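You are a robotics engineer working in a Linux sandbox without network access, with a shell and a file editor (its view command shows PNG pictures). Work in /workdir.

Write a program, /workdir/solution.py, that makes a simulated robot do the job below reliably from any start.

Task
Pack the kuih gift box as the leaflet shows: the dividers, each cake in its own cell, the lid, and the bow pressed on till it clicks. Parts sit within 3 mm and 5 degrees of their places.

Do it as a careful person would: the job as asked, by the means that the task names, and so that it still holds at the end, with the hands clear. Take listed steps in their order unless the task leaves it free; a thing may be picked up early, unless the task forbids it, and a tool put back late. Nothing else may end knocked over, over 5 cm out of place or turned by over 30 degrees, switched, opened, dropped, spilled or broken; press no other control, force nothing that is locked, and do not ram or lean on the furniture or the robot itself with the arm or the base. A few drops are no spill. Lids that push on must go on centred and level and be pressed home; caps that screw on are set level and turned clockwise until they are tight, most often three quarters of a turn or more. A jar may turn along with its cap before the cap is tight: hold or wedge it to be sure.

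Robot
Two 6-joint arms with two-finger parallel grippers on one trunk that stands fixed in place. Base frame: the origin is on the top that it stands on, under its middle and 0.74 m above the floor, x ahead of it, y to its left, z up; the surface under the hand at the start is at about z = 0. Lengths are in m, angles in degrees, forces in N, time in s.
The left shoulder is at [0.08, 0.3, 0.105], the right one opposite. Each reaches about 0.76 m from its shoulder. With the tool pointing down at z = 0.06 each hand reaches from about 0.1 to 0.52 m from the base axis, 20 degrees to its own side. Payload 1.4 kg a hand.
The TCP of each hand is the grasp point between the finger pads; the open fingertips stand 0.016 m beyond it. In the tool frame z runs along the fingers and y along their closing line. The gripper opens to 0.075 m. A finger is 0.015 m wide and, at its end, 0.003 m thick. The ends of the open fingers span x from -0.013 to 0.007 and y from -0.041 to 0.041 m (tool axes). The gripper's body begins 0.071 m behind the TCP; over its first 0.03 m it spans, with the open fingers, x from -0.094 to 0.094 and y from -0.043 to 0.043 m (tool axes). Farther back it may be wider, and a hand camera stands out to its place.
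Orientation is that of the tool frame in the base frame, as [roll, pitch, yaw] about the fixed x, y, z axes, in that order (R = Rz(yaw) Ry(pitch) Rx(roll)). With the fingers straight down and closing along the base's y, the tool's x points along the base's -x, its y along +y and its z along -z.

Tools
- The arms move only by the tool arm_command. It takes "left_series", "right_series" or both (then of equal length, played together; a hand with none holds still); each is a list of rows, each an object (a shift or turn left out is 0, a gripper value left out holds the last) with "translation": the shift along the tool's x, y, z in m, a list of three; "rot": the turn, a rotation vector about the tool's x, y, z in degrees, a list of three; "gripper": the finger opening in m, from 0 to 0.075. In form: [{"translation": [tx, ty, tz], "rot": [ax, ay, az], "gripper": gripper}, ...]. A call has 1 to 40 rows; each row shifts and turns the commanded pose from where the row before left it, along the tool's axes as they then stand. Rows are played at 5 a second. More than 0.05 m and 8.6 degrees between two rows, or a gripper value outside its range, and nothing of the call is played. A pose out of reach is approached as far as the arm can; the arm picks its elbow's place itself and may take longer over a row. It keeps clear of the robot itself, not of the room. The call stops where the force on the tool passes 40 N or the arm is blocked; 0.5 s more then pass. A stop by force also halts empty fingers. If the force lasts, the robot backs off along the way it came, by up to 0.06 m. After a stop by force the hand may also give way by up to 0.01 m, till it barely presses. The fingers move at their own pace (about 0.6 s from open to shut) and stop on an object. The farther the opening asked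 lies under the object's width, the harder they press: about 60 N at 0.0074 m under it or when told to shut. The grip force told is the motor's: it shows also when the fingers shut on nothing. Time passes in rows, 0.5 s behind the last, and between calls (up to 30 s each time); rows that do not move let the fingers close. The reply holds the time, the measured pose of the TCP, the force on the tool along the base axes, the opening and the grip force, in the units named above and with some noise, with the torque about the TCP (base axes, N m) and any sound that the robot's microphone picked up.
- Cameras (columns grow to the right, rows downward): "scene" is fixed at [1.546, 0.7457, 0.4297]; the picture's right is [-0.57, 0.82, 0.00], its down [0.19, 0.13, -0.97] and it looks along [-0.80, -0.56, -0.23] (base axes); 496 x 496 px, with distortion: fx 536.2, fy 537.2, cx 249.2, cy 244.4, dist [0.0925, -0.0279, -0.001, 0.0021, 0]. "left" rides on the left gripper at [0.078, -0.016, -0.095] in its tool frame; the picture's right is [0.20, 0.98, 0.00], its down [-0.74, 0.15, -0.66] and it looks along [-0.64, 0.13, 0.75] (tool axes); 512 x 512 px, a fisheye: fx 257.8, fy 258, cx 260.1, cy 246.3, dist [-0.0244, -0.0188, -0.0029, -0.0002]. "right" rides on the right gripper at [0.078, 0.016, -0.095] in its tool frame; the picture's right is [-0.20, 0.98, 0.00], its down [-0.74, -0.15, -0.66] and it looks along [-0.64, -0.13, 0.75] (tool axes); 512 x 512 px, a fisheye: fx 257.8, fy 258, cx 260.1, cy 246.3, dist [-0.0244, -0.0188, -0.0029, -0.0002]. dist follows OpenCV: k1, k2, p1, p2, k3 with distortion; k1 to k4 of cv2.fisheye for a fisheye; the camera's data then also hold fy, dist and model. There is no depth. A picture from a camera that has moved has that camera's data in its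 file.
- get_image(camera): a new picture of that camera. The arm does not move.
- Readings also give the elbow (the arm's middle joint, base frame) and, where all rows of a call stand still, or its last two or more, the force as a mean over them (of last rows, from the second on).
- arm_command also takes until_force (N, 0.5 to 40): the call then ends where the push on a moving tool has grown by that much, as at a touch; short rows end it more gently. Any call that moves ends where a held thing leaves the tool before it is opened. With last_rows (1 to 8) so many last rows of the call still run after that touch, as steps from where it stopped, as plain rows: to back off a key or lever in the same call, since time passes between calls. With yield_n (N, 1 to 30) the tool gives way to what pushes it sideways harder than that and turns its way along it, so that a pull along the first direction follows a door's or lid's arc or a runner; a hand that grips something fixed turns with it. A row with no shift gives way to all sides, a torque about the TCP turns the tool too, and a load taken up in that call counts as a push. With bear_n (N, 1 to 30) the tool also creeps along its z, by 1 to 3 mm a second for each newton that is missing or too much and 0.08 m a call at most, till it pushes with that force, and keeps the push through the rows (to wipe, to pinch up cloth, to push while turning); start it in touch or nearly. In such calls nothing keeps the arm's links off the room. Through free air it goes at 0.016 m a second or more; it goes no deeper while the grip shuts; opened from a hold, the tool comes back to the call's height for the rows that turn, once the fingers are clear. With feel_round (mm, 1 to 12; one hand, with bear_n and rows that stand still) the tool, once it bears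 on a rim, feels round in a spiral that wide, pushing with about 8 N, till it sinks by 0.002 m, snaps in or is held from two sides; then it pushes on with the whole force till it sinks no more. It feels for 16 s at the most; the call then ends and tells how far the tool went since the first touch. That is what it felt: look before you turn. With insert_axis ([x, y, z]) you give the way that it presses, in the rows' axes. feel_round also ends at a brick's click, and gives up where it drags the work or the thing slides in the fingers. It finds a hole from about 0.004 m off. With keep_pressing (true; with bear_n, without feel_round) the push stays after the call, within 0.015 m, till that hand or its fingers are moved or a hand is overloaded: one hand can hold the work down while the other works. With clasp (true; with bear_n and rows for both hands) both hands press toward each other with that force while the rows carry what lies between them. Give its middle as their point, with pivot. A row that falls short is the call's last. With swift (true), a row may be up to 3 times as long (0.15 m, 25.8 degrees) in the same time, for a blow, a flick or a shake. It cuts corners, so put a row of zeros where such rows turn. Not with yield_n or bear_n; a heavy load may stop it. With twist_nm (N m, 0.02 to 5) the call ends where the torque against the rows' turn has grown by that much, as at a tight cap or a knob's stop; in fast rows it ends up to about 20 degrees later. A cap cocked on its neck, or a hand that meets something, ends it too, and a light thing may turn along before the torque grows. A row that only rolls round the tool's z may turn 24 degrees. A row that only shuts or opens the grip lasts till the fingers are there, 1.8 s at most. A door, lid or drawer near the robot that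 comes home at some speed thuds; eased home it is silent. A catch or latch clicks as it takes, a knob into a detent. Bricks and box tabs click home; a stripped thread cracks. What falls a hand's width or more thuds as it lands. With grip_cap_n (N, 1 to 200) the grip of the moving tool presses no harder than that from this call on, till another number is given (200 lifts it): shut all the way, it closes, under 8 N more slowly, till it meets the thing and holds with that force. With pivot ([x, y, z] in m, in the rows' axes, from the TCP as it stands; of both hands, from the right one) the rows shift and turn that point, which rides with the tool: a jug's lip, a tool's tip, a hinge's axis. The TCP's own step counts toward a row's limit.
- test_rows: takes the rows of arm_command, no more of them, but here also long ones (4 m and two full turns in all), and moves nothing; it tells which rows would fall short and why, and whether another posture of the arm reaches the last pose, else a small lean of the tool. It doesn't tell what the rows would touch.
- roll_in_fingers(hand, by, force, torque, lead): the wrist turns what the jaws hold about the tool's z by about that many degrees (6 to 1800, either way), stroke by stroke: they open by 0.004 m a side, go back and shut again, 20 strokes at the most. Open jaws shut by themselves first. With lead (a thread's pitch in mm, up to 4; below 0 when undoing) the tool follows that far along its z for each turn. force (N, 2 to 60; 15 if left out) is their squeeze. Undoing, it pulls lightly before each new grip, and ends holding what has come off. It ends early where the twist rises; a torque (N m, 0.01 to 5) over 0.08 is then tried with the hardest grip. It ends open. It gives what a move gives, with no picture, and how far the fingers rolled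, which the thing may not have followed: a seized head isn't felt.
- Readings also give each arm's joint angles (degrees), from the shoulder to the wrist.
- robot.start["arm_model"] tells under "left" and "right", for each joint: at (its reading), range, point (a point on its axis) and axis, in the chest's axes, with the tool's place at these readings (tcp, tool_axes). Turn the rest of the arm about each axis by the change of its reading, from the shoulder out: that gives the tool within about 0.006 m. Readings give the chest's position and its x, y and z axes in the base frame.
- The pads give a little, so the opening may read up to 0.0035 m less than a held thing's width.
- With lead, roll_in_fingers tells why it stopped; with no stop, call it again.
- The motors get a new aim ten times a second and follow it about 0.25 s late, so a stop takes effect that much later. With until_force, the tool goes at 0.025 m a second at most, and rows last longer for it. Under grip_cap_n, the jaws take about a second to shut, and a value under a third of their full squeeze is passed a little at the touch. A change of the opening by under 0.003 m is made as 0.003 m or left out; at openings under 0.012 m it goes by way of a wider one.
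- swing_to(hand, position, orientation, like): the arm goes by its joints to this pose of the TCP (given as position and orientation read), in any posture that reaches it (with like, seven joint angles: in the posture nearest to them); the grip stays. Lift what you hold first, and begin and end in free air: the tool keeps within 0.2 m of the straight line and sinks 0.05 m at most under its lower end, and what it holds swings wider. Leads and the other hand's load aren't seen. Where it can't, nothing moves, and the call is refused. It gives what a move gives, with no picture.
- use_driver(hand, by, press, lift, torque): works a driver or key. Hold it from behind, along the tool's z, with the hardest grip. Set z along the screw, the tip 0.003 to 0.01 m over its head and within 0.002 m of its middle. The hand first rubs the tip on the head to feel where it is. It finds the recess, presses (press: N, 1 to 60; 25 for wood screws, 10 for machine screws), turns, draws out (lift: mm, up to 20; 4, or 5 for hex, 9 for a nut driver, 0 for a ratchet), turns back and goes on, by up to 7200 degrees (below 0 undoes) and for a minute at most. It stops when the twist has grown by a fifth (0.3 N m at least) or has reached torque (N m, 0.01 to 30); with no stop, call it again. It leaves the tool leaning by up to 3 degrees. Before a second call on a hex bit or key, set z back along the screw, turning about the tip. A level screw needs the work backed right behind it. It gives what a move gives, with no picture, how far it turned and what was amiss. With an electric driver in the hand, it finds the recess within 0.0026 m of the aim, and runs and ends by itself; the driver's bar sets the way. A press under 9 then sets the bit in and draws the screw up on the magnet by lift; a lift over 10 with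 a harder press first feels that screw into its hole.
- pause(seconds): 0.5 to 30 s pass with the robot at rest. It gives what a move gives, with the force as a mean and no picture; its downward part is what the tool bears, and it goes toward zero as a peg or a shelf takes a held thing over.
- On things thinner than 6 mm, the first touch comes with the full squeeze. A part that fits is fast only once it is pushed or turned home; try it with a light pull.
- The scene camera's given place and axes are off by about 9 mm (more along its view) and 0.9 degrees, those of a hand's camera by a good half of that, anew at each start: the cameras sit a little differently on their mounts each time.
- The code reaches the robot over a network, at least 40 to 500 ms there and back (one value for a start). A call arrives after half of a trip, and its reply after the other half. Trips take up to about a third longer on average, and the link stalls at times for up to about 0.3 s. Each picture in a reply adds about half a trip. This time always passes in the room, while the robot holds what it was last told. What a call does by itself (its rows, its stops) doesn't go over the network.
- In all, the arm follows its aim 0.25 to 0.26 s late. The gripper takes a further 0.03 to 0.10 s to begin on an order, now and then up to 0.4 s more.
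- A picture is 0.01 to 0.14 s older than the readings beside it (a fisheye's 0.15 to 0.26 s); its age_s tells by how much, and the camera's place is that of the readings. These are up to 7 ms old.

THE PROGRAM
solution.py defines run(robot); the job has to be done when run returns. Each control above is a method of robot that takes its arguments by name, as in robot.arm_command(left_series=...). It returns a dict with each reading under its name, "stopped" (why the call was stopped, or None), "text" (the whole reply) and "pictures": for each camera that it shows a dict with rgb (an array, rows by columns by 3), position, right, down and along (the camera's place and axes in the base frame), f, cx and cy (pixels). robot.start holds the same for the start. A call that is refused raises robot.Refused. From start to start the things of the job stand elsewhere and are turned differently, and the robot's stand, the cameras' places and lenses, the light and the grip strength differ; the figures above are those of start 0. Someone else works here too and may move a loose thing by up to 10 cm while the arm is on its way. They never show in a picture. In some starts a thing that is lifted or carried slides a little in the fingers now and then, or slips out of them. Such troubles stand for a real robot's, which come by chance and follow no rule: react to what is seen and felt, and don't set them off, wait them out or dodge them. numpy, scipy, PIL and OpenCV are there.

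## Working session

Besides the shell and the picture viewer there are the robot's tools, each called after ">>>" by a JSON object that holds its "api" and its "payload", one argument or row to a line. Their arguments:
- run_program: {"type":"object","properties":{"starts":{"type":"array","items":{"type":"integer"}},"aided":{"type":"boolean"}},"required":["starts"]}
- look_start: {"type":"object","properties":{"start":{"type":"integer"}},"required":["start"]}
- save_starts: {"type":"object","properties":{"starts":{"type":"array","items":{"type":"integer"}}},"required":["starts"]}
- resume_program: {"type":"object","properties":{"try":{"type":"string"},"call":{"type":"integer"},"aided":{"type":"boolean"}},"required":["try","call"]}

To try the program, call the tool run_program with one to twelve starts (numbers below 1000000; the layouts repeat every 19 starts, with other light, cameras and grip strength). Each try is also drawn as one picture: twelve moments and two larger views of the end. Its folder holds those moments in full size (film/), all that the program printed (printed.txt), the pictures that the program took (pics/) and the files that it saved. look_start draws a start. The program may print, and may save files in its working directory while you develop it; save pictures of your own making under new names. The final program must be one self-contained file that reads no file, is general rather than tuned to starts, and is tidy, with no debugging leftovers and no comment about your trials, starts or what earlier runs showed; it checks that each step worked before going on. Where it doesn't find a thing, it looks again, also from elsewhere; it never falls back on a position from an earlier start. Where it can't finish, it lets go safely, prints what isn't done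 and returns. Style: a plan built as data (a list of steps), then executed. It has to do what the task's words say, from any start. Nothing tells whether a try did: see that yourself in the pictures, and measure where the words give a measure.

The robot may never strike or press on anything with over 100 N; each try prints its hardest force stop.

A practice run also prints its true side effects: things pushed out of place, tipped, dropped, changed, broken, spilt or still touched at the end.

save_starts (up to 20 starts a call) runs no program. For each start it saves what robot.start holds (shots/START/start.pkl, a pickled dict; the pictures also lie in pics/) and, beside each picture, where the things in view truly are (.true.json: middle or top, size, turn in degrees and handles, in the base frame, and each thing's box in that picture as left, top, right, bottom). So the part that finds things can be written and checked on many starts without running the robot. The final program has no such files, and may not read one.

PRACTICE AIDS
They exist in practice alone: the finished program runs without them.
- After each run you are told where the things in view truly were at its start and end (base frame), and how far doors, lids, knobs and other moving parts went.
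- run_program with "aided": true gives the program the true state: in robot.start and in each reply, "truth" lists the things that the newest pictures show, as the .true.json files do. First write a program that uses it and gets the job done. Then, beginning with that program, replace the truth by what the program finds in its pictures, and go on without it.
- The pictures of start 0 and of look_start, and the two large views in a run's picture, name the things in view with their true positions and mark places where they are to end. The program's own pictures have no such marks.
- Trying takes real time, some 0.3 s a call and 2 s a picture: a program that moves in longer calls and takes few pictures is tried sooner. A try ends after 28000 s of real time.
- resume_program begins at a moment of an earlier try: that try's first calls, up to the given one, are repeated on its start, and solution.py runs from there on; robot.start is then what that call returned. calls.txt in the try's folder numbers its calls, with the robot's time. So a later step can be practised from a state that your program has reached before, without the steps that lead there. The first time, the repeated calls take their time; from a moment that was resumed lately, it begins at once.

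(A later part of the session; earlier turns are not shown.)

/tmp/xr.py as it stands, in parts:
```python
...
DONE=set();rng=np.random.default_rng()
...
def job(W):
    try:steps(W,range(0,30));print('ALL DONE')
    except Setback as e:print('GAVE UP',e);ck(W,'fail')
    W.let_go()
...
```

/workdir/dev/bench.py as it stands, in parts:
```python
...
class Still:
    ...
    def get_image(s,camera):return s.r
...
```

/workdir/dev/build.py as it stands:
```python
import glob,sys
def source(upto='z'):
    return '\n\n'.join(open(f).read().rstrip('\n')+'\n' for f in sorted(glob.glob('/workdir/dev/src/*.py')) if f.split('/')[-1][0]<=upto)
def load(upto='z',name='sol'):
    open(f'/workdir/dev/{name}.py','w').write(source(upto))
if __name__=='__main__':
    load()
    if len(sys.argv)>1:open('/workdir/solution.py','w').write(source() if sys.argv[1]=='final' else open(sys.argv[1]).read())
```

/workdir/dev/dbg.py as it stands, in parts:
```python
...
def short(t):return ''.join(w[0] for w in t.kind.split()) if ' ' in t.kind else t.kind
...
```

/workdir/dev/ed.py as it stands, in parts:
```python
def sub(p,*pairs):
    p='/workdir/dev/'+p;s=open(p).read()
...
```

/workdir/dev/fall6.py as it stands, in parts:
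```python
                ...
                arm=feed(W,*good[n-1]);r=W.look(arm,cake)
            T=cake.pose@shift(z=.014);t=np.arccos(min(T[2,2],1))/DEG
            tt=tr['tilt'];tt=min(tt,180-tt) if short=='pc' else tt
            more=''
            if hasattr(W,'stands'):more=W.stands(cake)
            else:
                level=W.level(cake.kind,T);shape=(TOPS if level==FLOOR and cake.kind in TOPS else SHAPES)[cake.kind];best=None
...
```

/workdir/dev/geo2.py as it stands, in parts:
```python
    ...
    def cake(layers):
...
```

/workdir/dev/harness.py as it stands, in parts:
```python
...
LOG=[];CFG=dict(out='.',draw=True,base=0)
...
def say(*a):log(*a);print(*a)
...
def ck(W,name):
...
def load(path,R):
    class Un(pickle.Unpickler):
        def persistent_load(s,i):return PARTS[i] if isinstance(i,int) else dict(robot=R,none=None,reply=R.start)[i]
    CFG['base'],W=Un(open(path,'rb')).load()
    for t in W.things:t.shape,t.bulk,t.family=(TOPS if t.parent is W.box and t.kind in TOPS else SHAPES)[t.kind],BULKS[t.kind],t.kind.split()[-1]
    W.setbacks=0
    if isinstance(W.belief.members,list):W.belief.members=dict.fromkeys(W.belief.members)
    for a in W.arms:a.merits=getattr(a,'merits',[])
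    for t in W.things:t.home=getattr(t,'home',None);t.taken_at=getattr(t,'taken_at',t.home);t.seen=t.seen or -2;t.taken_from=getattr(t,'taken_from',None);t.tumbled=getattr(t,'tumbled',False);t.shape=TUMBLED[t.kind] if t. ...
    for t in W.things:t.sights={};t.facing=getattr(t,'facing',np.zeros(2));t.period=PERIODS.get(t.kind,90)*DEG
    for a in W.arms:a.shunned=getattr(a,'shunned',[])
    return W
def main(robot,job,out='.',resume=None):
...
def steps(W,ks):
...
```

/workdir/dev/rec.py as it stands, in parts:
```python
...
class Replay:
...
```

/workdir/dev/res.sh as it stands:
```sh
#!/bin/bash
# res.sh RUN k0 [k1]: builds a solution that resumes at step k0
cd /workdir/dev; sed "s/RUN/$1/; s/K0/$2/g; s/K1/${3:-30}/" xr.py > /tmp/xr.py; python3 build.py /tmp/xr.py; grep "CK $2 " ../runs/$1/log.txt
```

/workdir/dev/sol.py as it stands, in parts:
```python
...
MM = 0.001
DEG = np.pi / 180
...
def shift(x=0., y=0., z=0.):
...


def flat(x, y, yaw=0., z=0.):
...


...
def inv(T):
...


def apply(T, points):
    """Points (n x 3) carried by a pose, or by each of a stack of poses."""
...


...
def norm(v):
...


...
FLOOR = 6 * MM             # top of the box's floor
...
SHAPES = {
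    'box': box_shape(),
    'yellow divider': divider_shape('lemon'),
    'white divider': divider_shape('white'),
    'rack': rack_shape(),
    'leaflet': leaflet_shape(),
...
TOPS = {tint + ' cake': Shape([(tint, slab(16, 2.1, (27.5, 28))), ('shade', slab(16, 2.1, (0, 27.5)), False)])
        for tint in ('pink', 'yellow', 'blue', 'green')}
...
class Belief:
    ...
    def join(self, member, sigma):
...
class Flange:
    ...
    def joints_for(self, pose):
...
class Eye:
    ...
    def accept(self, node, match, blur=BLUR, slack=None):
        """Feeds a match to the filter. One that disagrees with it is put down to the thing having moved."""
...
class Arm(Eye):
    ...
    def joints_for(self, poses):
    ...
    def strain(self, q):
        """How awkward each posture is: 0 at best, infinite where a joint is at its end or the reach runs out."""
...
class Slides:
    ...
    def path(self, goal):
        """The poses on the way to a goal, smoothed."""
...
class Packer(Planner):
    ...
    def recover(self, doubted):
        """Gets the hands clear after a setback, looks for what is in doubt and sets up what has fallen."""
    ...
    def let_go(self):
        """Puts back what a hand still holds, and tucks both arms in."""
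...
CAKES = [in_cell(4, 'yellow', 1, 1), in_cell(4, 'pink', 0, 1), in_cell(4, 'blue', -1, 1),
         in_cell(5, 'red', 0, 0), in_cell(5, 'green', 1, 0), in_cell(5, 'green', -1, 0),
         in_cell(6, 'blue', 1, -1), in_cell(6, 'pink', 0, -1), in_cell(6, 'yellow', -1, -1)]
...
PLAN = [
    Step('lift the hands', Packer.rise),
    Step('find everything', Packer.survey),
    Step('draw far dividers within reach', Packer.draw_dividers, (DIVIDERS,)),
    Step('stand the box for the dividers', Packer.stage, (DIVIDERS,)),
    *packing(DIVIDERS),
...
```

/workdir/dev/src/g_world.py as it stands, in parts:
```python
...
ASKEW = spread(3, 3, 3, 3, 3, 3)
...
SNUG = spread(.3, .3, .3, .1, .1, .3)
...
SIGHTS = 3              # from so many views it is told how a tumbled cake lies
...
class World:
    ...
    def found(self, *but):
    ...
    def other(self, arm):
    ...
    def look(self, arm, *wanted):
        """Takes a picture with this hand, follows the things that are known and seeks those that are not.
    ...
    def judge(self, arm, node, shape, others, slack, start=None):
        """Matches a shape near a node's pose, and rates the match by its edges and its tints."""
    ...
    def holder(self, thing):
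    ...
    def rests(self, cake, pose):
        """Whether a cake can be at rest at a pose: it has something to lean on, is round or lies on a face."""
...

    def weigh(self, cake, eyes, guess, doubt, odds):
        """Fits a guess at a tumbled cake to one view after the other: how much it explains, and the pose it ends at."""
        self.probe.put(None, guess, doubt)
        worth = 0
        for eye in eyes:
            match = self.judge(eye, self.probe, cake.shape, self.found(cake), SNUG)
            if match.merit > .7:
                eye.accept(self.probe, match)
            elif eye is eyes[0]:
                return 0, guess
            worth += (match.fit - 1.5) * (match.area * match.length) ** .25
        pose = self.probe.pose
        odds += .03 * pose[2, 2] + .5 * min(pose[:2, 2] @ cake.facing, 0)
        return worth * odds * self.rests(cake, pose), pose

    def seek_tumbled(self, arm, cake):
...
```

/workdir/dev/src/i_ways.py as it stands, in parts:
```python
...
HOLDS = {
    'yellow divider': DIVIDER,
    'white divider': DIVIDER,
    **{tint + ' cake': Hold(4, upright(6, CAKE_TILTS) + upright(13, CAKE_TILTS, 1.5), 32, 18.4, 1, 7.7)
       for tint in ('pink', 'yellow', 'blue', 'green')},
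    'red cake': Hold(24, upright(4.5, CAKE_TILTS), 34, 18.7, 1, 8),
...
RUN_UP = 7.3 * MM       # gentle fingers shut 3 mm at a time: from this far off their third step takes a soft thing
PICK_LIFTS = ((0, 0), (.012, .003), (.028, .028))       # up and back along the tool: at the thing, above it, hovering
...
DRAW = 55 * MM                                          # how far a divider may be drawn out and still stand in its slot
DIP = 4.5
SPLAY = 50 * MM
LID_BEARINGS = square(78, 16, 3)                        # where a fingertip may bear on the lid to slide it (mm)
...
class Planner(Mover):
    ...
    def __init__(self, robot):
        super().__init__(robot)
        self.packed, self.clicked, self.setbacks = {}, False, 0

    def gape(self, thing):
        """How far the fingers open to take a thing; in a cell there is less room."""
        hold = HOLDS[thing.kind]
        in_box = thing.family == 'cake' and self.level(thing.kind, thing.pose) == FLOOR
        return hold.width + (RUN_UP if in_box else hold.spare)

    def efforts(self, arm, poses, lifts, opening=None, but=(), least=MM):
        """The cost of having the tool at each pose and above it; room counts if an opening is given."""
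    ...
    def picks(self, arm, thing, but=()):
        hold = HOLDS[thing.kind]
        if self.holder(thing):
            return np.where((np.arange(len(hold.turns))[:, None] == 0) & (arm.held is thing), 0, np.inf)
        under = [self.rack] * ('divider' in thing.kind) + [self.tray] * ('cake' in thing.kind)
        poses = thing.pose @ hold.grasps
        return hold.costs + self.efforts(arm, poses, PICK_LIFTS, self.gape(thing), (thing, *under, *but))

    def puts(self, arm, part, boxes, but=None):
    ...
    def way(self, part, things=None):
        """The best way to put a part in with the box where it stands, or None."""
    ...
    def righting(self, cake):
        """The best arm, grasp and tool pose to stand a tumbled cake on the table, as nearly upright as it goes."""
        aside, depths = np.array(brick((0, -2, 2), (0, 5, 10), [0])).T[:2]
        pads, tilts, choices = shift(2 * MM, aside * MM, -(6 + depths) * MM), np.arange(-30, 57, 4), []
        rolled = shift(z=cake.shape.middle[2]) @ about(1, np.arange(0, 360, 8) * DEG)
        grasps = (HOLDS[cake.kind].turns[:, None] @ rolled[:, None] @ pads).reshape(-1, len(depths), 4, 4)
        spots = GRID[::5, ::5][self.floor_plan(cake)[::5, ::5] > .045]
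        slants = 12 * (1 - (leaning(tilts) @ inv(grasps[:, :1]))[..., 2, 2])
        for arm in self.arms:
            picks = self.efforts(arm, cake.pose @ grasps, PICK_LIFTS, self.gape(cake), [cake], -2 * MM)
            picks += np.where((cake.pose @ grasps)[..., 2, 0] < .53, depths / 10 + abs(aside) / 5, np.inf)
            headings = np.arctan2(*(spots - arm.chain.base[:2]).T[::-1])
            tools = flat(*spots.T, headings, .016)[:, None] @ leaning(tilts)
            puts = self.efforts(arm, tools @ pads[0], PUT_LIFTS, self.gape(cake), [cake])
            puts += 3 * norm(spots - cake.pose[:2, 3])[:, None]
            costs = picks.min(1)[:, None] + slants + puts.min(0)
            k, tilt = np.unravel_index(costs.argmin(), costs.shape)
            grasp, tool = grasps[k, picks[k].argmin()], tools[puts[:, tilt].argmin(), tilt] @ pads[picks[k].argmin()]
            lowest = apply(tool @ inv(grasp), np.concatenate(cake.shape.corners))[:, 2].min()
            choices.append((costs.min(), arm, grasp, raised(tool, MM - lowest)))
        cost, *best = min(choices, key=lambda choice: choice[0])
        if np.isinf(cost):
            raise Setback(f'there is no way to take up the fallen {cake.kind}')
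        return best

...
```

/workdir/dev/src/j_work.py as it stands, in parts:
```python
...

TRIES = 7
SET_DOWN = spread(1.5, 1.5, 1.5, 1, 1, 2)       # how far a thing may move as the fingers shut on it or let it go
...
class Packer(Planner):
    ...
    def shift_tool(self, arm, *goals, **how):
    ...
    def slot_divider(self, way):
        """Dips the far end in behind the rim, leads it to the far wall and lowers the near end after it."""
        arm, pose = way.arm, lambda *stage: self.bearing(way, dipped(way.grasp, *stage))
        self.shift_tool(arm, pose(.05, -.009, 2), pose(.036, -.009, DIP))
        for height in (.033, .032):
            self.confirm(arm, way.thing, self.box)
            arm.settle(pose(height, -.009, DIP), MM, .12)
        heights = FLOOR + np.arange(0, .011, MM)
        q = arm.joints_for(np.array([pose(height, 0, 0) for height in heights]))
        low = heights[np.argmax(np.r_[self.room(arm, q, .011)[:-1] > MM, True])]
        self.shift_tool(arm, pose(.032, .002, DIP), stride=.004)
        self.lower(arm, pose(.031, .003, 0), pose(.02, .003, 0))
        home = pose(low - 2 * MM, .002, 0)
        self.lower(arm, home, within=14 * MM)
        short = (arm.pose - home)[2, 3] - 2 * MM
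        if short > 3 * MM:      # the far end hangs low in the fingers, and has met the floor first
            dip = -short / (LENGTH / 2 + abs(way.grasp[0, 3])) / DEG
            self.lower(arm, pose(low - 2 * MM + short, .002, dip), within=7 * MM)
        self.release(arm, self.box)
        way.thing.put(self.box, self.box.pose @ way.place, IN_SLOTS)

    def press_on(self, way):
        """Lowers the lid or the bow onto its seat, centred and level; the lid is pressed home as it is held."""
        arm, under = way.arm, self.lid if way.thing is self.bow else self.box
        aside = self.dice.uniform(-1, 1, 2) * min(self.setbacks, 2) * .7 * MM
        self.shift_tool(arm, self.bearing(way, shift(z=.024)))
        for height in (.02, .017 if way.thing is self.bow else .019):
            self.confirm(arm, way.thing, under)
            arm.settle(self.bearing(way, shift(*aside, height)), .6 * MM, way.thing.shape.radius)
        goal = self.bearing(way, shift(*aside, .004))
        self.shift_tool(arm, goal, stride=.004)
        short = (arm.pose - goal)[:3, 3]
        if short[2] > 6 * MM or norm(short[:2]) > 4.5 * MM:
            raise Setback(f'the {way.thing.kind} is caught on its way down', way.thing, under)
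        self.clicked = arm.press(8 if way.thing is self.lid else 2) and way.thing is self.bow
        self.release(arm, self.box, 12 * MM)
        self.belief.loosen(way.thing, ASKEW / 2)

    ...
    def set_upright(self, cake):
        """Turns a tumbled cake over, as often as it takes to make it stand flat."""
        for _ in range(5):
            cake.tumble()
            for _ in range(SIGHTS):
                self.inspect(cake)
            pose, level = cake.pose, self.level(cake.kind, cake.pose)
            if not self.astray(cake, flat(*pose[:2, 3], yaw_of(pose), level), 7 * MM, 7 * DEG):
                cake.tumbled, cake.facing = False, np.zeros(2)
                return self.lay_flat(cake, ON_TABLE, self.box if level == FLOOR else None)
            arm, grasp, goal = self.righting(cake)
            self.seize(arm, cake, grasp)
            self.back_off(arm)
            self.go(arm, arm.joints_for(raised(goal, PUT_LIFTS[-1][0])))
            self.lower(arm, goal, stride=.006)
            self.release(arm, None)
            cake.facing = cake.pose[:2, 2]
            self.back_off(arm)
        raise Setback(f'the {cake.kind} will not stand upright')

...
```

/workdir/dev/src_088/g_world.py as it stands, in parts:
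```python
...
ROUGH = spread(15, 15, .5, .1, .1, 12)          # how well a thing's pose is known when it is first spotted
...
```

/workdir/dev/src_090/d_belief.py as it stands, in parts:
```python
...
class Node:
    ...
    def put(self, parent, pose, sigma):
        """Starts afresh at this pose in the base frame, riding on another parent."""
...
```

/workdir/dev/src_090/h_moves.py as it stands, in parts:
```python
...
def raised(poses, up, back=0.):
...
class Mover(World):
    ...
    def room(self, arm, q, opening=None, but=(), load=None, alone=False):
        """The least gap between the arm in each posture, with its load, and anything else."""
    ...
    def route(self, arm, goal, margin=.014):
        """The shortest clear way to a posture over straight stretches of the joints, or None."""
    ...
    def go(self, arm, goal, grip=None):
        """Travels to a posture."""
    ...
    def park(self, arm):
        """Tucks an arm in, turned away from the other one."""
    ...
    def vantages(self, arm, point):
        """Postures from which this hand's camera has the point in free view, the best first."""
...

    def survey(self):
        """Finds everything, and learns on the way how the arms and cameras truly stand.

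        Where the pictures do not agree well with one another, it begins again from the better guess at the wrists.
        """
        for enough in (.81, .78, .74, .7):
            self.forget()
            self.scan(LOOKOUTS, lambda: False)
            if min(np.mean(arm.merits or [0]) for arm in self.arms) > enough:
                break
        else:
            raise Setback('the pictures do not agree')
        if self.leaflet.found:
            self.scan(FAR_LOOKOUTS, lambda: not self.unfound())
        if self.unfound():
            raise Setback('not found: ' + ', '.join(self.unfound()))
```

```bash
cd /workdir/dev; cat /tmp/f1.txt | tail -5; pkill -f fall6.py; cp -r src src_091; cat > /tmp/p.py <<'E'
from ed import sub
sub('src/g_world.py','''    def weigh(self, cake, eyes, guess, doubt, odds):
        """Fits a guess at a tumbled cake to one view after the other: how much it explains, and the pose it ends at."""
        self.probe.put(None, guess, doubt)
        worth = 0
        for eye in eyes:
            match = self.judge(eye, self.probe, cake.shape, self.found(cake), SNUG)
            if match.merit > .7:
                eye.accept(self.probe, match)
            elif eye is eyes[0]:
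                return 0, guess
            worth += (match.fit - 1.5) * (match.area * match.length) ** .25
        pose = self.probe.pose
        odds += .03 * pose[2, 2] + .5 * min(pose[:2, 2] @ cake.facing, 0)
        return worth * odds * self.rests(cake, pose), pose
''','''    def matches(self, cake, shape, eyes, guess, doubt):
        """Fits the probe, from a guess at a cake, to one view after the other; gives up if the first does not fit."""
        self.probe.put(None, guess, doubt)
        for k, eye in enumerate(eyes):
            match = self.judge(eye, self.probe, shape, self.found(cake), SNUG)
            if match.merit > .7:
                eye.accept(self.probe, match)
            elif k == 0:
                return
            yield match

    def weigh(self, cake, eyes, guess, doubt, odds):
        """How much of these views a guess at a tumbled cake explains, and the pose that it ends at."""
        worth = sum((match.fit - 1.5) * (match.area * match.length) ** .25
                    for match in self.matches(cake, cake.shape, eyes, guess, doubt))
        pose = self.probe.pose
        odds += .07 * pose[2, 2] + .5 * min(pose[:2, 2] @ cake.facing, 0)
        return worth and worth * odds * self.rests(cake, pose), pose

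    def upright_pose(self, cake):
        """Where a tumbled cake stands flat after all, if all its views plainly show that or its best fit does."""
        pose, level = cake.pose, self.level(cake.kind, cake.pose)
        shape, middle = (SHAPES | TOPS if level == FLOOR else SHAPES)[cake.kind], apply(pose, [cake.shape.middle])[0]
        for turn in (0, 30, 60):
            matches = self.matches(cake, shape, cake.sights, flat(*middle[:2], turn * DEG, level), ROUGH * .6)
            if sum(match.share + match.crisp for match in matches) > 1.76 * SIGHTS:
                return self.probe.pose
        return pose
''')
sub('src/j_work.py','''            pose, level = cake.pose, self.level(cake.kind, cake.pose)
''','''            cake.put(None, self.upright_pose(cake), ASKEW)
            pose, level = cake.pose, self.level(cake.kind, cake.pose)
''')
E
python3 /tmp/p.py; cat src/d_belief.py | sed -n 1,110p
```

```text
91 143 bc 94 true 0 got 1 off 3  table 85,96,105 90,97,106 89,96,105
91 143 rc 106 true 37 got 29 off 5  table 63,67,116 17,37,103 69,77,117
91 143 rc 111 true 0 got 1 off 4  table 89,90,112 79,83,112 79,90,112
91 143 gc 128 true 0 got 0 off 3  tray 98,98,109 99,99,111 95,96,108
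91 143 gc 134 true 90 got 89 off 2  box 56,67,82 32,38,78 20,61,87
# ---------------------------------------------------------------- what is known

class Belief:
    """One Kalman filter over the errors of both arms, their cameras and the places of all things."""

    def __init__(self):
        self.cover, self.members = np.zeros((0, 0)), {}

    def join(self, member, sigma):
        known = len(self.cover)
        self.cover = np.pad(self.cover, (0, len(sigma)))
        self.members[member], member.slot = sigma, slice(known, len(self.cover))
        self.loosen(member, sigma)

    def forget(self):
        """Doubts everything again as at the start."""
        for member, sigma in self.members.items():
            member.forget()
            self.loosen(member, sigma, keep=0)

    def loosen(self, member, sigma, keep=1.):
        """Adds doubt to a member's part of the state; keep is how much of the old error lasts."""
        self.cover[member.slot] *= keep
        self.cover[:, member.slot] *= keep
        self.cover[member.slot, member.slot] += covariance(sigma)

    def fuse(self, J, weight, pull):
        """Takes in a measurement of J @ state that is given in information form."""
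        PJ = self.cover @ J.T
        gain = PJ @ np.linalg.inv(np.eye(len(J)) + weight @ J @ PJ)
        self.cover = self.cover - gain @ weight @ PJ.T
        self.cover = (self.cover + self.cover.T) / 2
        for member in self.members:
            member.correct(gain[member.slot] @ pull)


class Node:
    """A pose that is held relative to a parent node (None: the robot's base frame)."""

    def __init__(self, belief, parent, local, sigma):
        self.belief, self.parent, self.local, self.first = belief, parent, local, (parent, local)
        belief.join(self, sigma)

    @property
    def pose(self):
        return self.local if self.parent is None else self.parent.pose @ self.local

    def jacobian(self):
        """How the node moves, as a twist in the base frame, with each number of the filter's state."""
        J = np.zeros((6, len(self.belief.cover))) if self.parent is None else self.parent.jacobian()
        J[:, self.slot] += adjoint(self.pose)
        return J

    def correct(self, change):
        self.local = self.local @ twist(change)

    def forget(self):
        self.parent, self.local = self.first

    def relabel(self, turn):
        """Turns the node's axes about their z, as a symmetric thing allows."""
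        cover, A = self.belief.cover, adjoint(about(2, -turn))
        self.local = self.local @ about(2, turn)
        cover[self.slot] = A @ cover[self.slot]
        cover[:, self.slot] = cover[:, self.slot] @ A.T

    def put(self, parent, pose, sigma):
        """Starts afresh at this pose in the base frame, riding on another parent."""
        self.parent, self.local = parent, pose if parent is None else inv(parent.pose) @ pose
        self.belief.loosen(self, sigma, keep=0)


class Chain:
    """An arm's nominal kinematics, in closed form and for stacks of poses.

    Joints: heading, shoulder (from upright), elbow (from straight), wrist pitch, wrist yaw, roll.
    """

    def __init__(self, model, chest):
        joints = [0, 1, 3, 4, 5, 6]
        points, axes = np.array(model['point'])[joints] + chest, np.array(model['axis'])[joints]
        tool = frame(np.array(model['tcp']) + chest, np.array(model['tool_axes']).T)
        wrist = points[5] + axes[5] * ((points[4] - points[5]) @ axes[5])
        self.base = points[0] * [1, 1, 0]
        self.shoulder = np.array([norm((points[1] - points[0])[:2]), points[1, 2]])
        self.lengths = norm(np.diff([*points[1:4], wrist], axis=0))
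        self.tip = (tool[:3, 3] - wrist) @ tool[:3, :3]
        sense = np.sign([axes[0, 2], 1, 1, 1, axes[4] @ tool[:3, 0], axes[5] @ tool[:3, 2]])
        travel = (np.array(model['range']).T - model['at'])[:, joints] * DEG
        self.low, self.high = np.sort(self.joints(tool) + sense * travel, axis=0)

    def joints(self, tool):
        """The joint angles for a tool pose; the elbow is straight (0) where it is out of reach."""
        wrist = tool[..., :3, 3] - tool[..., :3, :3] @ self.tip - self.base
        heading = np.arctan2(wrist[..., 1], wrist[..., 0])
        M = about(2, -heading) @ tool
        pitch = np.arctan2(M[..., 0, 2], M[..., 2, 2]) % (2 * np.pi)
        upper, fore, last = self.lengths
        r = norm(wrist[..., :2]) - self.shoulder[0] - last * np.sin(pitch)
        z = wrist[..., 2] - self.shoulder[1] - last * np.cos(pitch)
        elbow = np.arccos(np.clip((r * r + z * z - upper ** 2 - fore ** 2) / (2 * upper * fore), -1, 1))
        lean = np.arctan2(r, z) - np.arctan2(fore * np.sin(elbow), upper + fore * np.cos(elbow))
        return np.stack([heading, lean, elbow, pitch - lean - elbow, -np.arcsin(np.clip(M[..., 1, 2], -1, 1)),
                         np.arctan2(M[..., 1, 0], M[..., 1, 1])], -1)

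    def links(self, q):
        """The places of the shoulder, the elbow and the two wrist joints."""
        angles = np.cumsum(q[..., 1:4], -1)
        steps = self.lengths[:, None] * np.stack([np.sin(angles), np.cos(angles)], -1)
        r, z = np.moveaxis(self.shoulder + np.tri(4, 3, -1) @ steps, -1, 0)Traceback (most recent call last):
  File "/tmp/p.py", line 1, in <module>
    from ed import sub
ModuleNotFoundError: No module named 'ed'
```

```bash
cd /workdir/dev; cat >> /tmp/p.py <<'E'
sub('src/g_world.py','''    def upright_pose(self, cake):
        """Where a tumbled cake stands flat after all, if all its views plainly show that or its best fit does."""
        pose, level = cake.pose, self.level(cake.kind, cake.pose)
        shape, middle = (SHAPES | TOPS if level == FLOOR else SHAPES)[cake.kind], apply(pose, [cake.shape.middle])[0]
        for turn in (0, 30, 60):
            matches = self.matches(cake, shape, cake.sights, flat(*middle[:2], turn * DEG, level), ROUGH * .6)
            if sum(match.share + match.crisp for match in matches) > 1.76 * SIGHTS:
                return self.probe.pose
        return pose
''','''    def prefer_upright(self, cake):
        """Most cakes land upright: a tumbled one is taken to stand so if that plainly fits all its views."""
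        middle, level = apply(cake.pose, [cake.shape.middle])[0], self.level(cake.kind, cake.pose)
        shape = (SHAPES | TOPS if level == FLOOR else SHAPES)[cake.kind]
        for turn in (0, 30, 60):
            matches = self.matches(cake, shape, cake.sights, flat(*middle[:2], turn * DEG, level), ROUGH * .6)
            if sum(match.share + match.crisp for match in matches) > 1.76 * SIGHTS:
                return cake.put(None, self.probe.pose, ASKEW)
''')
sub('src/j_work.py','''            cake.put(None, self.upright_pose(cake), ASKEW)
''','''            self.prefer_upright(cake)
''','TRIES = 7','TRIES = 12',
'''        aside = self.dice.uniform(-1, 1, 2) * min(self.setbacks, 2) * .7 * MM
''','''        aside = (self.dice.uniform(-.5, .5, 2) * MM - self.drift / 3) * min(self.setbacks, 2)
''','''        if short[2] > 6 * MM or norm(short[:2]) > 4.5 * MM:
''','''        self.drift = np.clip(short[:2], -2 * MM, 2 * MM)
        if short[2] > 6 * MM or norm(short[:2]) > 4.5 * MM:
''','''        self.shift_tool(arm, pose(.05, -.009, 2), pose(.036, -.009, DIP))
''','''        if self.setbacks:
            self.witness(arm)
        self.shift_tool(arm, pose(.05, -.009, 2), pose(.036, -.009, DIP))
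''')
sub('src/h_moves.py','''    def survey(self):''','''    def witness(self, holder):
        """Lets the other hand look at what this one holds, for the fingers hide much of it from their own camera."""
        for _, arm, q in self.vantages(self.other(holder), holder.held.pose[:3, 3])[:3]:
            if self.route(arm, q) is not None:
                self.go(arm, q)
                self.look(arm, holder.held)
                return self.park(arm)

    def survey(self):''')
sub('src/i_ways.py','''self.packed, self.clicked, self.setbacks = {}, False, 0''','''self.packed, self.clicked, self.setbacks, self.drift = {}, False, 0, np.zeros(2)''',
'''    def gape(self, thing):
        """How far the fingers open to take a thing; in a cell there is less room."""
        hold = HOLDS[thing.kind]
        in_box = thing.family == 'cake' and self.level(thing.kind, thing.pose) == FLOOR
        return hold.width + (RUN_UP if in_box else hold.spare)
''','''    def penned(self, thing):
        """Whether this is a cake in a cell of the box, where the fingers have little room."""
        return thing.family == 'cake' and self.level(thing.kind, thing.pose) == FLOOR

    def gape(self, thing):
        """How far the fingers open to take a thing."""
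        hold = HOLDS[thing.kind]
        return hold.width + (RUN_UP if self.penned(thing) else hold.spare)
''','''        poses = thing.pose @ hold.grasps
        return hold.costs + self.efforts(arm, poses, PICK_LIFTS, self.gape(thing), (thing, *under, *but))
''','''        poses, least = thing.pose @ hold.grasps, BRUSH if self.penned(thing) and self.setbacks else MM
        return hold.costs + self.efforts(arm, poses, PICK_LIFTS, self.gape(thing), (thing, *under, *but), least)
''',"[cake], -2 * MM)","[cake], BRUSH)",
'''DIP = 4.5
''','''BRUSH = -2 * MM                                         # the room that will do at a pinch: a finger brushes a wall
DIP = 4.5
''')
sub('harness.py',"    W.setbacks=0\n","    W.setbacks=0;W.drift=np.zeros(2)\n")
sub('fall6.py',"            T=cake.pose@shift(z=.014);t=","            W.prefer_upright(cake);T=cake.pose@shift(z=.014);t=","if hasattr(W,'stands'):more=W.stands(cake)\n            else:","if 0:")
E
cp /tmp/p.py p_.py; python3 p_.py; python3 build.py; cat > t.py <<'E'
from harness import *
R=Replay('/workdir/runs/091_start144/rec.pkl');W=load('/workdir/runs/091_start144/ck_fail.pkl',R)
for s in (0,1):
    W.setbacks=s;w=W.way(CAKES[3]);print(LOG[-1])
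c=W.packed[CAKES[3]];print((inv(W.box.pose)@c.pose)[:3,3]*1e3,c.parent is W.box)
for a in W.arms:
    q=a.joints_for(np.array([raised(c.pose@HOLDS[c.kind].grasps,*l) for l in PICK_LIFTS]));ok=np.isfinite(a.strain(q).max(0))
    if ok.any():print(a.side,np.sort(W.room(a,q[:,ok],W.gape(c),(c,W.tray),alone=True).min(0))[-6:]*1e3)
E
python3 t.py; (python3 fall6.py 0/1 140 136 > /tmp/f0.txt 2>&1 &)
```

```text
WAY red cake None
WAY red cake left 2.4 tilt 28 at [-3.2  3.2 20.1]
[5.3 4.8 5.9] True
left [-1.4 -0.8 -0.7 -0.6 -0.3 -0.2]
right [-2.9 -2.9 -2.6 -2.3 -2.3 -1.5]
```

```bash
cd /workdir/dev; cat xr.py; grep -n "^CK\|caught" ../runs/091_start144/log.txt | head -24 | tr '\n' ';'; ./res.sh 091_start144 6 8
```

```text
import sys;sys.path.insert(0,'/workdir/dev')
from harness import *
def job(W):
    try:steps(W,range(K0,K1));print('ALL DONE')
    except Setback as e:print('GAVE UP',e);ck(W,'fail')
    W.let_go()
def run(robot):main(robot,job,resume='RUN/ck_K0.pkl')
1:CK 0 0;5:CK 1 2;29:CK 2 24;99:CK 3 85;102:CK 4 85;132:CK 5 111;162:CK 6 137;191:CK 7 162;221:SETBACK the white divider is caught on its way down;236:SETBACK the white divider is caught on its way down;249:SETBACK the white divider is caught on its way down;264:SETBACK the white divider is caught on its way down;285:SETBACK the white divider is caught on its way down;301:SETBACK the white divider is caught on its way down;325:CK 8 280;355:CK 9 304;358:CK 10 304;384:CK 11 326;456:CK 12 392;482:CK 13 414;568:CK fail 466;CK 6 137
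```

```bash
cd /workdir/dev; ./res.sh 091_start144 7 8
```

```text
CK 7 162
```

>>> {"api": "resume_program", "payload": {
  "try": "091_start144",
  "call": 162,
  "aided": true
}}

```text
start 144: the program ran to its end; ended at 342 s after 26 calls; force stops 0; side effects: none; picture: runs/092_start144/film.png
truly, at the start (base frame, m): gift box middle [0.541, -0.002, 0.019], turned -93.0 degrees; yellow divider middle [0.792, 0.099, 0.017], turned 170.0 degrees; yellow divider middle [0.787, 0.067, 0.017], turned 170.0 degrees; white divider middle [0.782, 0.036, 0.017], turned 170.0 degrees; white divider middle [0.776, 0.004, 0.017], turned 170.0 degrees; yellow tapioca cake middle [0.268, 0.056, 0.018], turned 158.0 degrees; pink layer cake middle [0.351, 0.1, 0.018], turned 165.0 degrees; blue rice cake middle [0.205, 0.075, 0.018], turned 161.0 degrees; green rice cake middle [0.331, 0.036, 0.018], turned 168.0 degrees; red bean cake middle [0.225, 0.138, 0.017], turned 164.0 degrees; green rice cake middle [0.312, -0.027, 0.018], turned 160.0 degrees; blue rice cake middle [0.186, 0.012, 0.018], turned 167.0 degrees; pink layer cake middle [0.288, 0.119, 0.018], turned 163.0 degrees; yellow tapioca cake middle [0.249, -0.007, 0.018], turned 159.0 degrees; clear lid middle [0.807, -0.17, 0.016], turned -173.0 degrees; ribbon bow middle [0.242, -0.157, 0.018], turned -56.0 degrees
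truly, at the end (base frame, m): gift box middle [0.481, -0.094, 0.019], turned -91.0 degrees; yellow divider middle [0.481, -0.064, 0.017], turned 179.0 degrees; yellow divider middle [0.481, -0.125, 0.017], turned 179.0 degrees; white divider middle [0.45, -0.095, 0.017], turned 89.0 degrees; white divider middle [0.511, -0.096, 0.017], turned 89.0 degrees; yellow tapioca cake middle [0.268, 0.056, 0.018], turned 158.0 degrees; pink layer cake middle [0.351, 0.1, 0.018], turned 165.0 degrees; blue rice cake middle [0.205, 0.075, 0.018], turned 161.0 degrees; green rice cake middle [0.331, 0.036, 0.018], turned 168.0 degrees; red bean cake middle [0.225, 0.138, 0.017], turned 164.0 degrees; green rice cake middle [0.312, -0.027, 0.018], turned 160.0 degrees; blue rice cake middle [0.186, 0.012, 0.018], turned 167.0 degrees; pink layer cake middle [0.288, 0.119, 0.018], turned 163.0 degrees; yellow tapioca cake middle [0.249, -0.007, 0.018], turned 159.0 degrees; clear lid middle [0.807, -0.17, 0.016], turned -173.0 degrees; ribbon bow middle [0.242, -0.157, 0.018], turned -56.0 degrees
ALL DONE
real 62s cpu 6s looks 57 calls 188
```

```bash
cd /workdir/dev; cat > t.py <<'E'
from harness import *
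R=Replay('/workdir/runs/091_start144/rec.pkl');W=load('/workdir/runs/091_start144/ck_7.pkl',R)
R.n=CFG['base'];CFG.update(base=0,out='/workdir/runs/091_start144',draw=False)
try:PLAN[7].job(W,*PLAN[7].details)
except Setback as e:print(e);W.recover(());ck(W,'w')
print('\n'.join(l[:120] for l in LOG[-5:]))
E
python3 t.py; sed "s/RUN/091_start144/; s/ck_K0/ck_w/; s/K0/7/; s/K1/8/" xr.py > /tmp/xr.py; python3 build.py /tmp/xr.py; cat /tmp/f0.txt
```

```text
the white divider is caught on its way down
  189 t337 l 7 p [515.1 -52.6  50.1] lag [  0.3   7.7 -21.8] F [-0.7 -0.3  4.1] w1.9 g55.5   miss [ 0.9 -6.1 17.7] 3.0
SETBACK the white divider is caught on its way down
  190 t339 l 4 p [515.1 -52.6  50.1] lag [  0.3   7.7 -21.8] F [0.3 0.1 3.2] w1.9 g55.1  
  191 t341 l 9 p [514.8 -51.5  98.8] lag [ 1.2  0.3 -1.6] F [ 6.7 -2.6  2.3] w1.9 g54.6   miss [-0.2  1.2 -1.5] 0.3
CK w 191
90 136 pc 75 true 15 got 15 off 4  
90 136 pc 78 true 15 got 15 off 4  
90 136 pc 83 true 15 got 15 off 3  
90 136 pc 86 true 15 got 28 off 1 BAD 
90 136 pc 91 true 15 got 31 off 6 BAD 
90 136 pc 94 true 15 got 16 off 3  
91 140 pc 55 true 0 got 0 off 1  
91 140 pc 60 true 0 got 0 off 1  
91 140 pc 65 true 1 got 0 off 3  
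91 140 pc 69 true 1 got 20 off 5 BAD 
91 140 pc 74 true 3 got 38 off 6 BAD 
91 140 pc 79 true 3 got 1 off 5  
91 140 pc 84 true 3 got 24 off 5 BAD 
```

>>> {"api": "resume_program", "payload": {
  "try": "091_start144",
  "call": 191,
  "aided": true
}}

```text
start 144: the program ran to its end; ended at 376 s after 20 calls; force stops 0; side effects: none; picture: runs/093_start144/film.png
truly, at the start (base frame, m): gift box middle [0.541, -0.002, 0.019], turned -93.0 degrees; yellow divider middle [0.792, 0.099, 0.017], turned 170.0 degrees; yellow divider middle [0.787, 0.067, 0.017], turned 170.0 degrees; white divider middle [0.782, 0.036, 0.017], turned 170.0 degrees; white divider middle [0.776, 0.004, 0.017], turned 170.0 degrees; yellow tapioca cake middle [0.268, 0.056, 0.018], turned 158.0 degrees; pink layer cake middle [0.351, 0.1, 0.018], turned 165.0 degrees; blue rice cake middle [0.205, 0.075, 0.018], turned 161.0 degrees; green rice cake middle [0.331, 0.036, 0.018], turned 168.0 degrees; red bean cake middle [0.225, 0.138, 0.017], turned 164.0 degrees; green rice cake middle [0.312, -0.027, 0.018], turned 160.0 degrees; blue rice cake middle [0.186, 0.012, 0.018], turned 167.0 degrees; pink layer cake middle [0.288, 0.119, 0.018], turned 163.0 degrees; yellow tapioca cake middle [0.249, -0.007, 0.018], turned 159.0 degrees; clear lid middle [0.807, -0.17, 0.016], turned -173.0 degrees; ribbon bow middle [0.242, -0.157, 0.018], turned -56.0 degrees
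truly, at the end (base frame, m): gift box middle [0.481, -0.095, 0.019], turned -91.0 degrees; yellow divider middle [0.482, -0.065, 0.017], turned 179.0 degrees; yellow divider middle [0.481, -0.126, 0.017], turned 179.0 degrees; white divider middle [0.451, -0.095, 0.017], turned 89.0 degrees; white divider middle [0.512, -0.096, 0.017], turned 89.0 degrees; yellow tapioca cake middle [0.268, 0.056, 0.018], turned 158.0 degrees; pink layer cake middle [0.351, 0.1, 0.018], turned 165.0 degrees; blue rice cake middle [0.205, 0.075, 0.018], turned 161.0 degrees; green rice cake middle [0.331, 0.036, 0.018], turned 168.0 degrees; red bean cake middle [0.225, 0.138, 0.017], turned 164.0 degrees; green rice cake middle [0.312, -0.027, 0.018], turned 160.0 degrees; blue rice cake middle [0.186, 0.012, 0.018], turned 167.0 degrees; pink layer cake middle [0.288, 0.119, 0.018], turned 163.0 degrees; yellow tapioca cake middle [0.249, -0.007, 0.018], turned 159.0 degrees; clear lid middle [0.807, -0.17, 0.016], turned -173.0 degrees; ribbon bow middle [0.242, -0.157, 0.018], turned -56.0 degrees
ALL DONE
real 43s cpu 4s looks 60 calls 211
```

```bash
cd /workdir/dev; cat > /tmp/xw.py <<'E'
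import sys;sys.path.insert(0,'/workdir/dev')
from harness import *
def job(W):
    a=next(a for a in W.arms if a.held);t=a.held
    def show(w):
        tr=[x for x in W.robot.get_image(camera=a.side)['truth'] if 'divider' in x['name']];x=max(tr,key=lambda x:x['centre'][2])
        say(w,'belief tilt %.1f'%(np.arccos(t.pose[2,2])/DEG),(t.pose@shift(z=.011))[:3,3]*1e3,'true',x['tilt'],x['centre'])
    show('before')
    for _ in range(2):W.witness(a);show('after')
    steps(W,[7]);print('ALL DONE');W.let_go()
def run(robot):main(robot,job,resume='091_start144/ck_w.pkl')
E
python3 build.py /tmp/xw.py
```

```text
(no output)
```

>>> {"api": "resume_program", "payload": {
  "try": "091_start144",
  "call": 191,
  "aided": true
}}

```text
start 144: the program ran to its end; ended at 574 s after 132 calls; force stops 0; side effects: none; picture: runs/094_start144/film.png
truly, at the start (base frame, m): gift box middle [0.541, -0.002, 0.019], turned -93.0 degrees; yellow divider middle [0.792, 0.099, 0.017], turned 170.0 degrees; yellow divider middle [0.787, 0.067, 0.017], turned 170.0 degrees; white divider middle [0.782, 0.036, 0.017], turned 170.0 degrees; white divider middle [0.776, 0.004, 0.017], turned 170.0 degrees; yellow tapioca cake middle [0.268, 0.056, 0.018], turned 158.0 degrees; pink layer cake middle [0.351, 0.1, 0.018], turned 165.0 degrees; blue rice cake middle [0.205, 0.075, 0.018], turned 161.0 degrees; green rice cake middle [0.331, 0.036, 0.018], turned 168.0 degrees; red bean cake middle [0.225, 0.138, 0.017], turned 164.0 degrees; green rice cake middle [0.312, -0.027, 0.018], turned 160.0 degrees; blue rice cake middle [0.186, 0.012, 0.018], turned 167.0 degrees; pink layer cake middle [0.288, 0.119, 0.018], turned 163.0 degrees; yellow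 tapioca cake middle [0.249, -0.007, 0.018], turned 159.0 degrees; clear lid middle [0.807, -0.17, 0.016], turned -173.0 degrees; ribbon bow middle [0.242, -0.157, 0.018], turned -56.0 degrees
truly, at the end (base frame, m): gift box middle [0.481, -0.096, 0.019], turned -91.0 degrees; yellow divider middle [0.481, -0.066, 0.017], turned 179.0 degrees; yellow divider middle [0.481, -0.127, 0.017], turned 179.0 degrees; white divider middle [0.451, -0.096, 0.017], turned 89.0 degrees; white divider middle [0.512, -0.097, 0.017], turned 89.0 degrees; yellow tapioca cake middle [0.268, 0.056, 0.018], turned 158.0 degrees; pink layer cake middle [0.351, 0.1, 0.018], turned 165.0 degrees; blue rice cake middle [0.205, 0.075, 0.018], turned 161.0 degrees; green rice cake middle [0.331, 0.036, 0.018], turned 168.0 degrees; red bean cake middle [0.225, 0.138, 0.017], turned 164.0 degrees; green rice cake middle [0.312, -0.027, 0.018], turned 160.0 degrees; blue rice cake middle [0.186, 0.012, 0.018], turned 167.0 degrees; pink layer cake middle [0.288, 0.119, 0.018], turned 163.0 degrees; yellow tapioca cake middle [0.249, -0.007, 0.018], turned 159.0 degrees; clear lid middle [0.807, -0.17, 0.016], turned -173.0 degrees; ribbon bow middle [0.242, -0.157, 0.018], turned -56.0 degrees
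before belief tilt 2.6 [ 513.8 -102.4   83.1] true 6 [0.511, -0.103, 0.087]
after belief tilt 5.5 [ 513.2 -103.3   87.3] true 6 [0.511, -0.103, 0.087]
after belief tilt 5.7 [ 513.  -103.2   87.5] true 6 [0.511, -0.103, 0.086]
Setback: the white divider is caught on its way down
Setback: the white divider is caught on its way down
Setback: the white divider is caught on its way down
Setback: the white divider is caught on its way down
Setback: the white divider is caught on its way down
Setback: the white divider is caught on its way down
ALL DONE
real 304s cpu 21s looks 86 calls 323
```

```bash
cd /workdir/dev; sed 's/lag \[[^]]*\] //; s/  */ /g; s/\[ /[/g' ../runs/094_start144/log.txt | grep -B6 "SETBACK\|^SITS" | cut -c1-130 | head -64
```

```text
 210 t371 l 3 p [514.9 -37.3 69.6] F [6.2 -3.1 0.5] w1.9 g56.0 miss [-0.4 -1.4 -1.8] 0.2
 211 t373 l 3 p [513.6 -37.4 75.3] F [-3.7 2.1 -1.6] w1.9 g55.1 miss [-0.7 -0.2 3.9] 0.1
look 60 left wd:71,92/136/1000/178 box:51,91/1950/40679/126 inhand [-14.4 -0.6 56.1 -164.7 -0.6 71.8]
 213 t375 l 3 p [514.2 -37.7 70. ] F [1.9 -0.6 1. ] w1.9 g54.5 miss [0.8 0.8 -0.4] 0.1
 214 t377 l 6 p [514.3 -46.6 70.1] F [-3.6 2.1 -0.6] w1.9 g54.9 miss [-0.9 0.4 -0.4] 0.2
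 215 t380 l 11 p [513.1 -46.3 53.7] F [2.8 0.4 2.6] w1.9 g54.8 miss [-0.2 2. 6.1] 0.4
SETBACK the white divider is caught on its way down
--
 227 t401 l 3 p [513.1 -36.6 69.2] F [-4.3 2.1 -1.4] w1.9 g54.6 miss [-0.7 1.3 -2.2] 0.4
 228 t402 l 3 p [514.6 -36.8 73.2] F [-8. 3.1 -2.2] w1.9 g54.7 miss [0.2 0.4 1.8] 0.3
 229 t404 l 3 p [515.1 -37.1 70.9] F [-3.6 2.1 -0.8] w1.9 g54.4 miss [-0.2 -1.3 -0.5] 0.2
look 64 left wd:83,86/118/975/176 box:75,88/1545/41261/126 inhand [-14.7 -0.6 56.2 -164.7 -0.6 71.6]
 231 t406 l 6 p [514.8 -47.1 72.9] F [-4.8 2.7 -1.7] w1.9 g55.2 miss [0.5 1.2 2.4] 0.4
 232 t409 l 11 p [513.3 -46.6 54.7] F [2.7 -0.2 2.3] w1.9 g55.0 miss [-0.2 1.6 7.1] 0.1
SETBACK the white divider is caught on its way down
--
look 67 left wd:92,90/110/959/178 box:50,90/1875/39544/125 inhand [-14.6 -0.6 56. -164.8 -0.6 71.5]
 243 t429 l 3 p [515.1 -37.3 74.6] F [-0.4 0.6 0.8] w1.9 g54.9 miss [0.7 0.2 3.3] 0.4
 244 t431 l 3 p [514.4 -37.1 70.6] F [2.4 -0.9 0.9] w1.9 g55.0 miss [0. 0.6 -0.8] 0.3
look 68 left wd:80,92/126/989/175 box:69,88/1560/41205/124 inhand [-14.6 -0.6 56. -164.7 -0.6 71.5]
 246 t433 l 6 p [514.1 -47.2 71.4] F [-3.1 2.7 -0.6] w1.9 g55.2 miss [-0.2 1.4 1. ] 0.3
 247 t436 l 11 p [513.3 -46.9 55.2] F [3.1 0.5 2.1] w1.9 g54.9 miss [-0.1 1.9 7.7] 0.4
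SETBACK the white divider is caught on its way down
--
look 71 left wd:93,97/112/975/177 box:48,90/1885/39200/125 inhand [-14.7 -0.5 56.1 -164.7 -0.5 71.5]
 257 t456 l 3 p [514.6 -38.7 71.4] F [4.8 -1.4 1.7] w1.9 g55.0 miss [0.2 -1.1 0.1] 0.2
 258 t457 l 3 p [514.5 -38.3 70.5] F [1.6 -0.8 -0.3] w1.9 g55.9 miss [1.1 0.5 -0.8] 0.3
look 72 left wd:78,93/126/983/177 box:69,89/1555/41974/124 inhand [-14.7 -0.5 56.1 -164.7 -0.5 71.5]
 260 t460 l 6 p [515.1 -47.4 72.5] F [-4.1 2. -0.3] w1.9 g54.7 miss [-0.1 0.1 2.1] 0.3
 261 t463 l 11 p [513.5 -47.2 54.2] F [4.1 -1.1 2.2] w1.9 g55.3 miss [-0.1 1.5 6.7] 0.4
SETBACK the white divider is caught on its way down
--
 277 t490 l 3 p [514.4 -37.4 72.5] F [-7.2 3.2 -2.4] w1.9 g54.9 miss [-0.1 0.3 2.1] 0.2
 278 t491 l 3 p [515.4 -37.3 70.6] F [1. -0.2 -0. ] w1.9 g54.7 miss [0.3 -0.4 0.2] 0.1
 279 t492 l 3 p [513.2 -36.5 67.7] F [6.6 -2.7 0.7] w1.9 g54.7 miss [-1.6 0.8 -2.7] 0.4
 280 t493 l 3 p [513. -37.8 69. ] F [-5.1 2.4 -1.4] w1.9 g55.1 miss [-1.5 -0.1 -1.3] 0.3
 281 t495 l 5 p [513.8 -48.3 71.5] F [-12. 7.6 -2.1] w1.9 g55.6 miss [-0.6 0.5 1.1] 0.1
 282 t498 l 11 p [513.9 -47.5 53.5] F [5.5 -1.8 3.2] w1.9 g55.2 miss [0.4 1.4 5.9] 0.4
SETBACK the white divider is caught on its way down
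--
look 79 left wd:93,94/112/967/178 box:52,90/1930/39202/125 inhand [-14.8 -0.5 56.2 -164.8 -0.5 71.4]
 294 t520 l 3 p [514.6 -39. 72.5] F [4.9 -1.8 1.3] w1.9 g55.2 miss [0.1 -1.3 1.2] 0.4
 295 t522 l 3 p [513.7 -37.8 71.1] F [0.4 -0.5 -0.2] w1.9 g54.8 miss [-0.1 0.8 -0.3] 0.2
look 80 left wd:80,96/122/980/177 box:71,89/1545/41198/127 inhand [-14.8 -0.5 56.2 -164.8 -0.5 71.4]
 297 t524 l 6 p [514.9 -47.8 72.3] F [-4. 2.3 -1.1] w1.9 g55.3 miss [-0.2 0.2 1.9] 0.3
 298 t527 l 11 p [513.8 -47.7 54.5] F [2.4 -0.1 1. ] w1.9 g55.1 miss [0.2 1.3 7. ] 0.2
SETBACK the white divider is caught on its way down
--
 317 t561 l 6 p [515.5 -45.2 36.3] F [3.6 -1.1 0.9] w1.9 g54.8 miss [1.1 -0.1 5. ] 0.5
 318 t562 l 2 p [514.4 -45.4 35.4] F [2. -0.9 0.3] w11.0 g0.1 
 319 t564 l 7 p [514.6 -45.8 86.8] F [-4.1 0.4 -0.6] w11.0 g0.1 miss [0.2 -0.1 1.3] 0.1
look 85 left wd:99,89/98/688/173 box:57,90/1990/43128/127 
 321 t568 l 11 p [489.3 -55.3 114.4] F [1.4 -1.1 0.1] w11.0 g0.2 miss [0.9 -0.9 0.3] 0.2
look 86 left wd:92,96/310/3818/148 
SITS white divider True [0. 0.3 -0. ] 0.7 -0.0
```

```bash
cd /workdir/dev; python3 tr.py 094_start144 20 25 "white divider" box; python3 tr.py 094_start144 39 42 "white divider" box; python3 tr.py 094_start144 121 128 "white divider" box;  sed 's/  */ /g; s/\[ /[/g' ../runs/094_start144/log.txt | grep "^ 31[3-7] \|^ 21[45] " | cut -c1-130; echo; python3 tr.py 091_start144 186 190 "white divider" box; python3 tr.py 091_start144 200 203 "white divider" box
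```

```text
20 arm [509.6 -39.   82.2] rel [-7.5 29.9 36. ] 181.0 4 h [0.48, -0.094, 0.019] -91.0
21 get [0. 0. 0.] rel [-7.5 29.9 36. ] 181.0 4 h [0.48, -0.094, 0.019] -91.0
22 arm [511.3 -38.   76.9] rel [-7.5 30.9 30. ] 181.0 4 h [0.48, -0.094, 0.019] -91.0
23 arm [510.3 -48.1  77.1] rel [ 0.4 32.  30. ] 181.0 4 h [0.48, -0.094, 0.019] -91.0
24 arm [509.8 -46.   60.9] rel [ 0.5 30.  19. ] 181.0 1 h [0.481, -0.094, 0.019] -91.0
25 arm [509.8 -46.   60.9] rel [ 0.5 30.  18. ] 181.0 1 h [0.481, -0.094, 0.019] -91.0
39 get [0. 0. 0.] rel [-8.5 30.9 31. ] 181.0 4 h [0.481, -0.094, 0.019] -91.0
40 arm [510.9 -48.8  80.1] rel [ 1.5 31.  34. ] 181.0 4 h [0.481, -0.094, 0.019] -91.0
41 arm [510.  -46.5  62.1] rel [ 0.5 30.  19. ] 181.0 0 h [0.481, -0.094, 0.019] -91.0
42 arm [510.  -46.5  62.2] rel [ 0.5 30.  19. ] 181.0 0 h [0.481, -0.094, 0.019] -91.0
121 arm [510.8 -40.6  78.3] rel [-8.5 29.9 32. ] 180.0 4 h [0.481, -0.096, 0.019] -91.0
122 get [0. 0. 0.] rel [-8.5 29.9 32. ] 180.0 4 h [0.481, -0.096, 0.019] -91.0
123 arm [511.2 -51.   79.9] rel [ 1.5 31.  33. ] 180.0 4 h [0.481, -0.096, 0.019] -91.0
124 arm [511.  -48.5  60.7] rel [ 0.5 31.  18. ] 180.0 1 h [0.481, -0.096, 0.019] -91.0
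125 arm [511.3 -47.6  48.4] rel [ 0.5 31.   6. ] 180.0 1 h [0.481, -0.096, 0.019] -91.0
126 arm [512.  -45.1  43.9] rel [ 0.5 31.   3. ] 180.0 4 h [0.481, -0.096, 0.019] -91.0
127 arm [510.8 -45.4  43. ] rel [  0.5 -30.   -2. ] 180.0 0 h [0.481, -0.096, 0.019] -91.0
128 arm [511.5 -45.2  94.3] rel [  0.5 -30.   -2. ] 180.0 0 h [0.481, -0.096, 0.019] -91.0
 214 t377 l 6 p [514.3 -46.6 70.1] lag [-0.1 -0.8 -2.7] F [-3.6 2.1 -0.6] w1.9 g54.9 miss [-0.9 0.4 -0.4] 0.2
 215 t380 l 11 p [513.1 -46.3 53.7] lag [0.7 -1.7 -4.6] F [2.8 0.4 2.6] w1.9 g54.8 miss [-0.2 2. 6.1] 0.4
 314 t554 l 6 p [514.6 -48.4 72.7] lag [-1.3 -1.1 -5.5] F [1.6 -0.5 1.3] w1.9 g54.5 miss [0.2 0.7 2.3] 0.1
 315 t557 l 11 p [514.1 -48.2 53.3] lag [0. -0.8 -3.4] F [6.2 -0.6 4.2] w1.9 g55.4 miss [0.5 1. 5.8] 0.3
 316 t559 l 7 p [514.6 -47.4 40.9] lag [1.4 2.2 -7.9] F [0.3 0.7 -0.5] w1.9 g54.8 miss [0.2 -0.9 9.6] 0.9
 317 t561 l 6 p [515.5 -45.2 36.3] lag [-0.3 0.5 -1.8] F [3.6 -1.1 0.9] w1.9 g54.8 miss [1.1 -0.1 5. ] 0.5

186 arm [511.3 -38.   80.2] rel [-6.5 30.9 36. ] 180.0 1 h [0.48, -0.094, 0.019] -91.0
187 arm [509.6 -47.7  76. ] rel [ 1.5 31.  32. ] 180.0 1 h [0.48, -0.094, 0.019] -91.0
188 arm [511.5 -50.9  61.8] rel [ 9.5 30.2 23. ] 180.0 5 h [0.48, -0.094, 0.019] -91.0
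189 arm [511.4 -51.9  57.8] rel [ 9.5 31.2 21. ] 179.0 7 h [0.48, -0.094, 0.019] -91.0
190 arm [511.4 -51.9  57.8] rel [ 9.5 31.2 21. ] 179.0 7 h [0.48, -0.094, 0.019] -91.0
200 get [0. 0. 0.] rel [-6.5 30.9 35. ] 180.0 1 h [0.48, -0.094, 0.019] -91.0
201 arm [508.9 -50.5  79.8] rel [ 4.5 30.1 36. ] 180.0 1 h [0.48, -0.094, 0.019] -91.0
202 arm [510.8 -51.3  62.3] rel [ 8.5 31.2 23. ] 180.0 5 h [0.48, -0.094, 0.019] -91.0
203 arm [510.9 -51.2  62.4] rel [ 8.5 31.2 23. ] 180.0 5 h [0.48, -0.094, 0.019] -91.0
```

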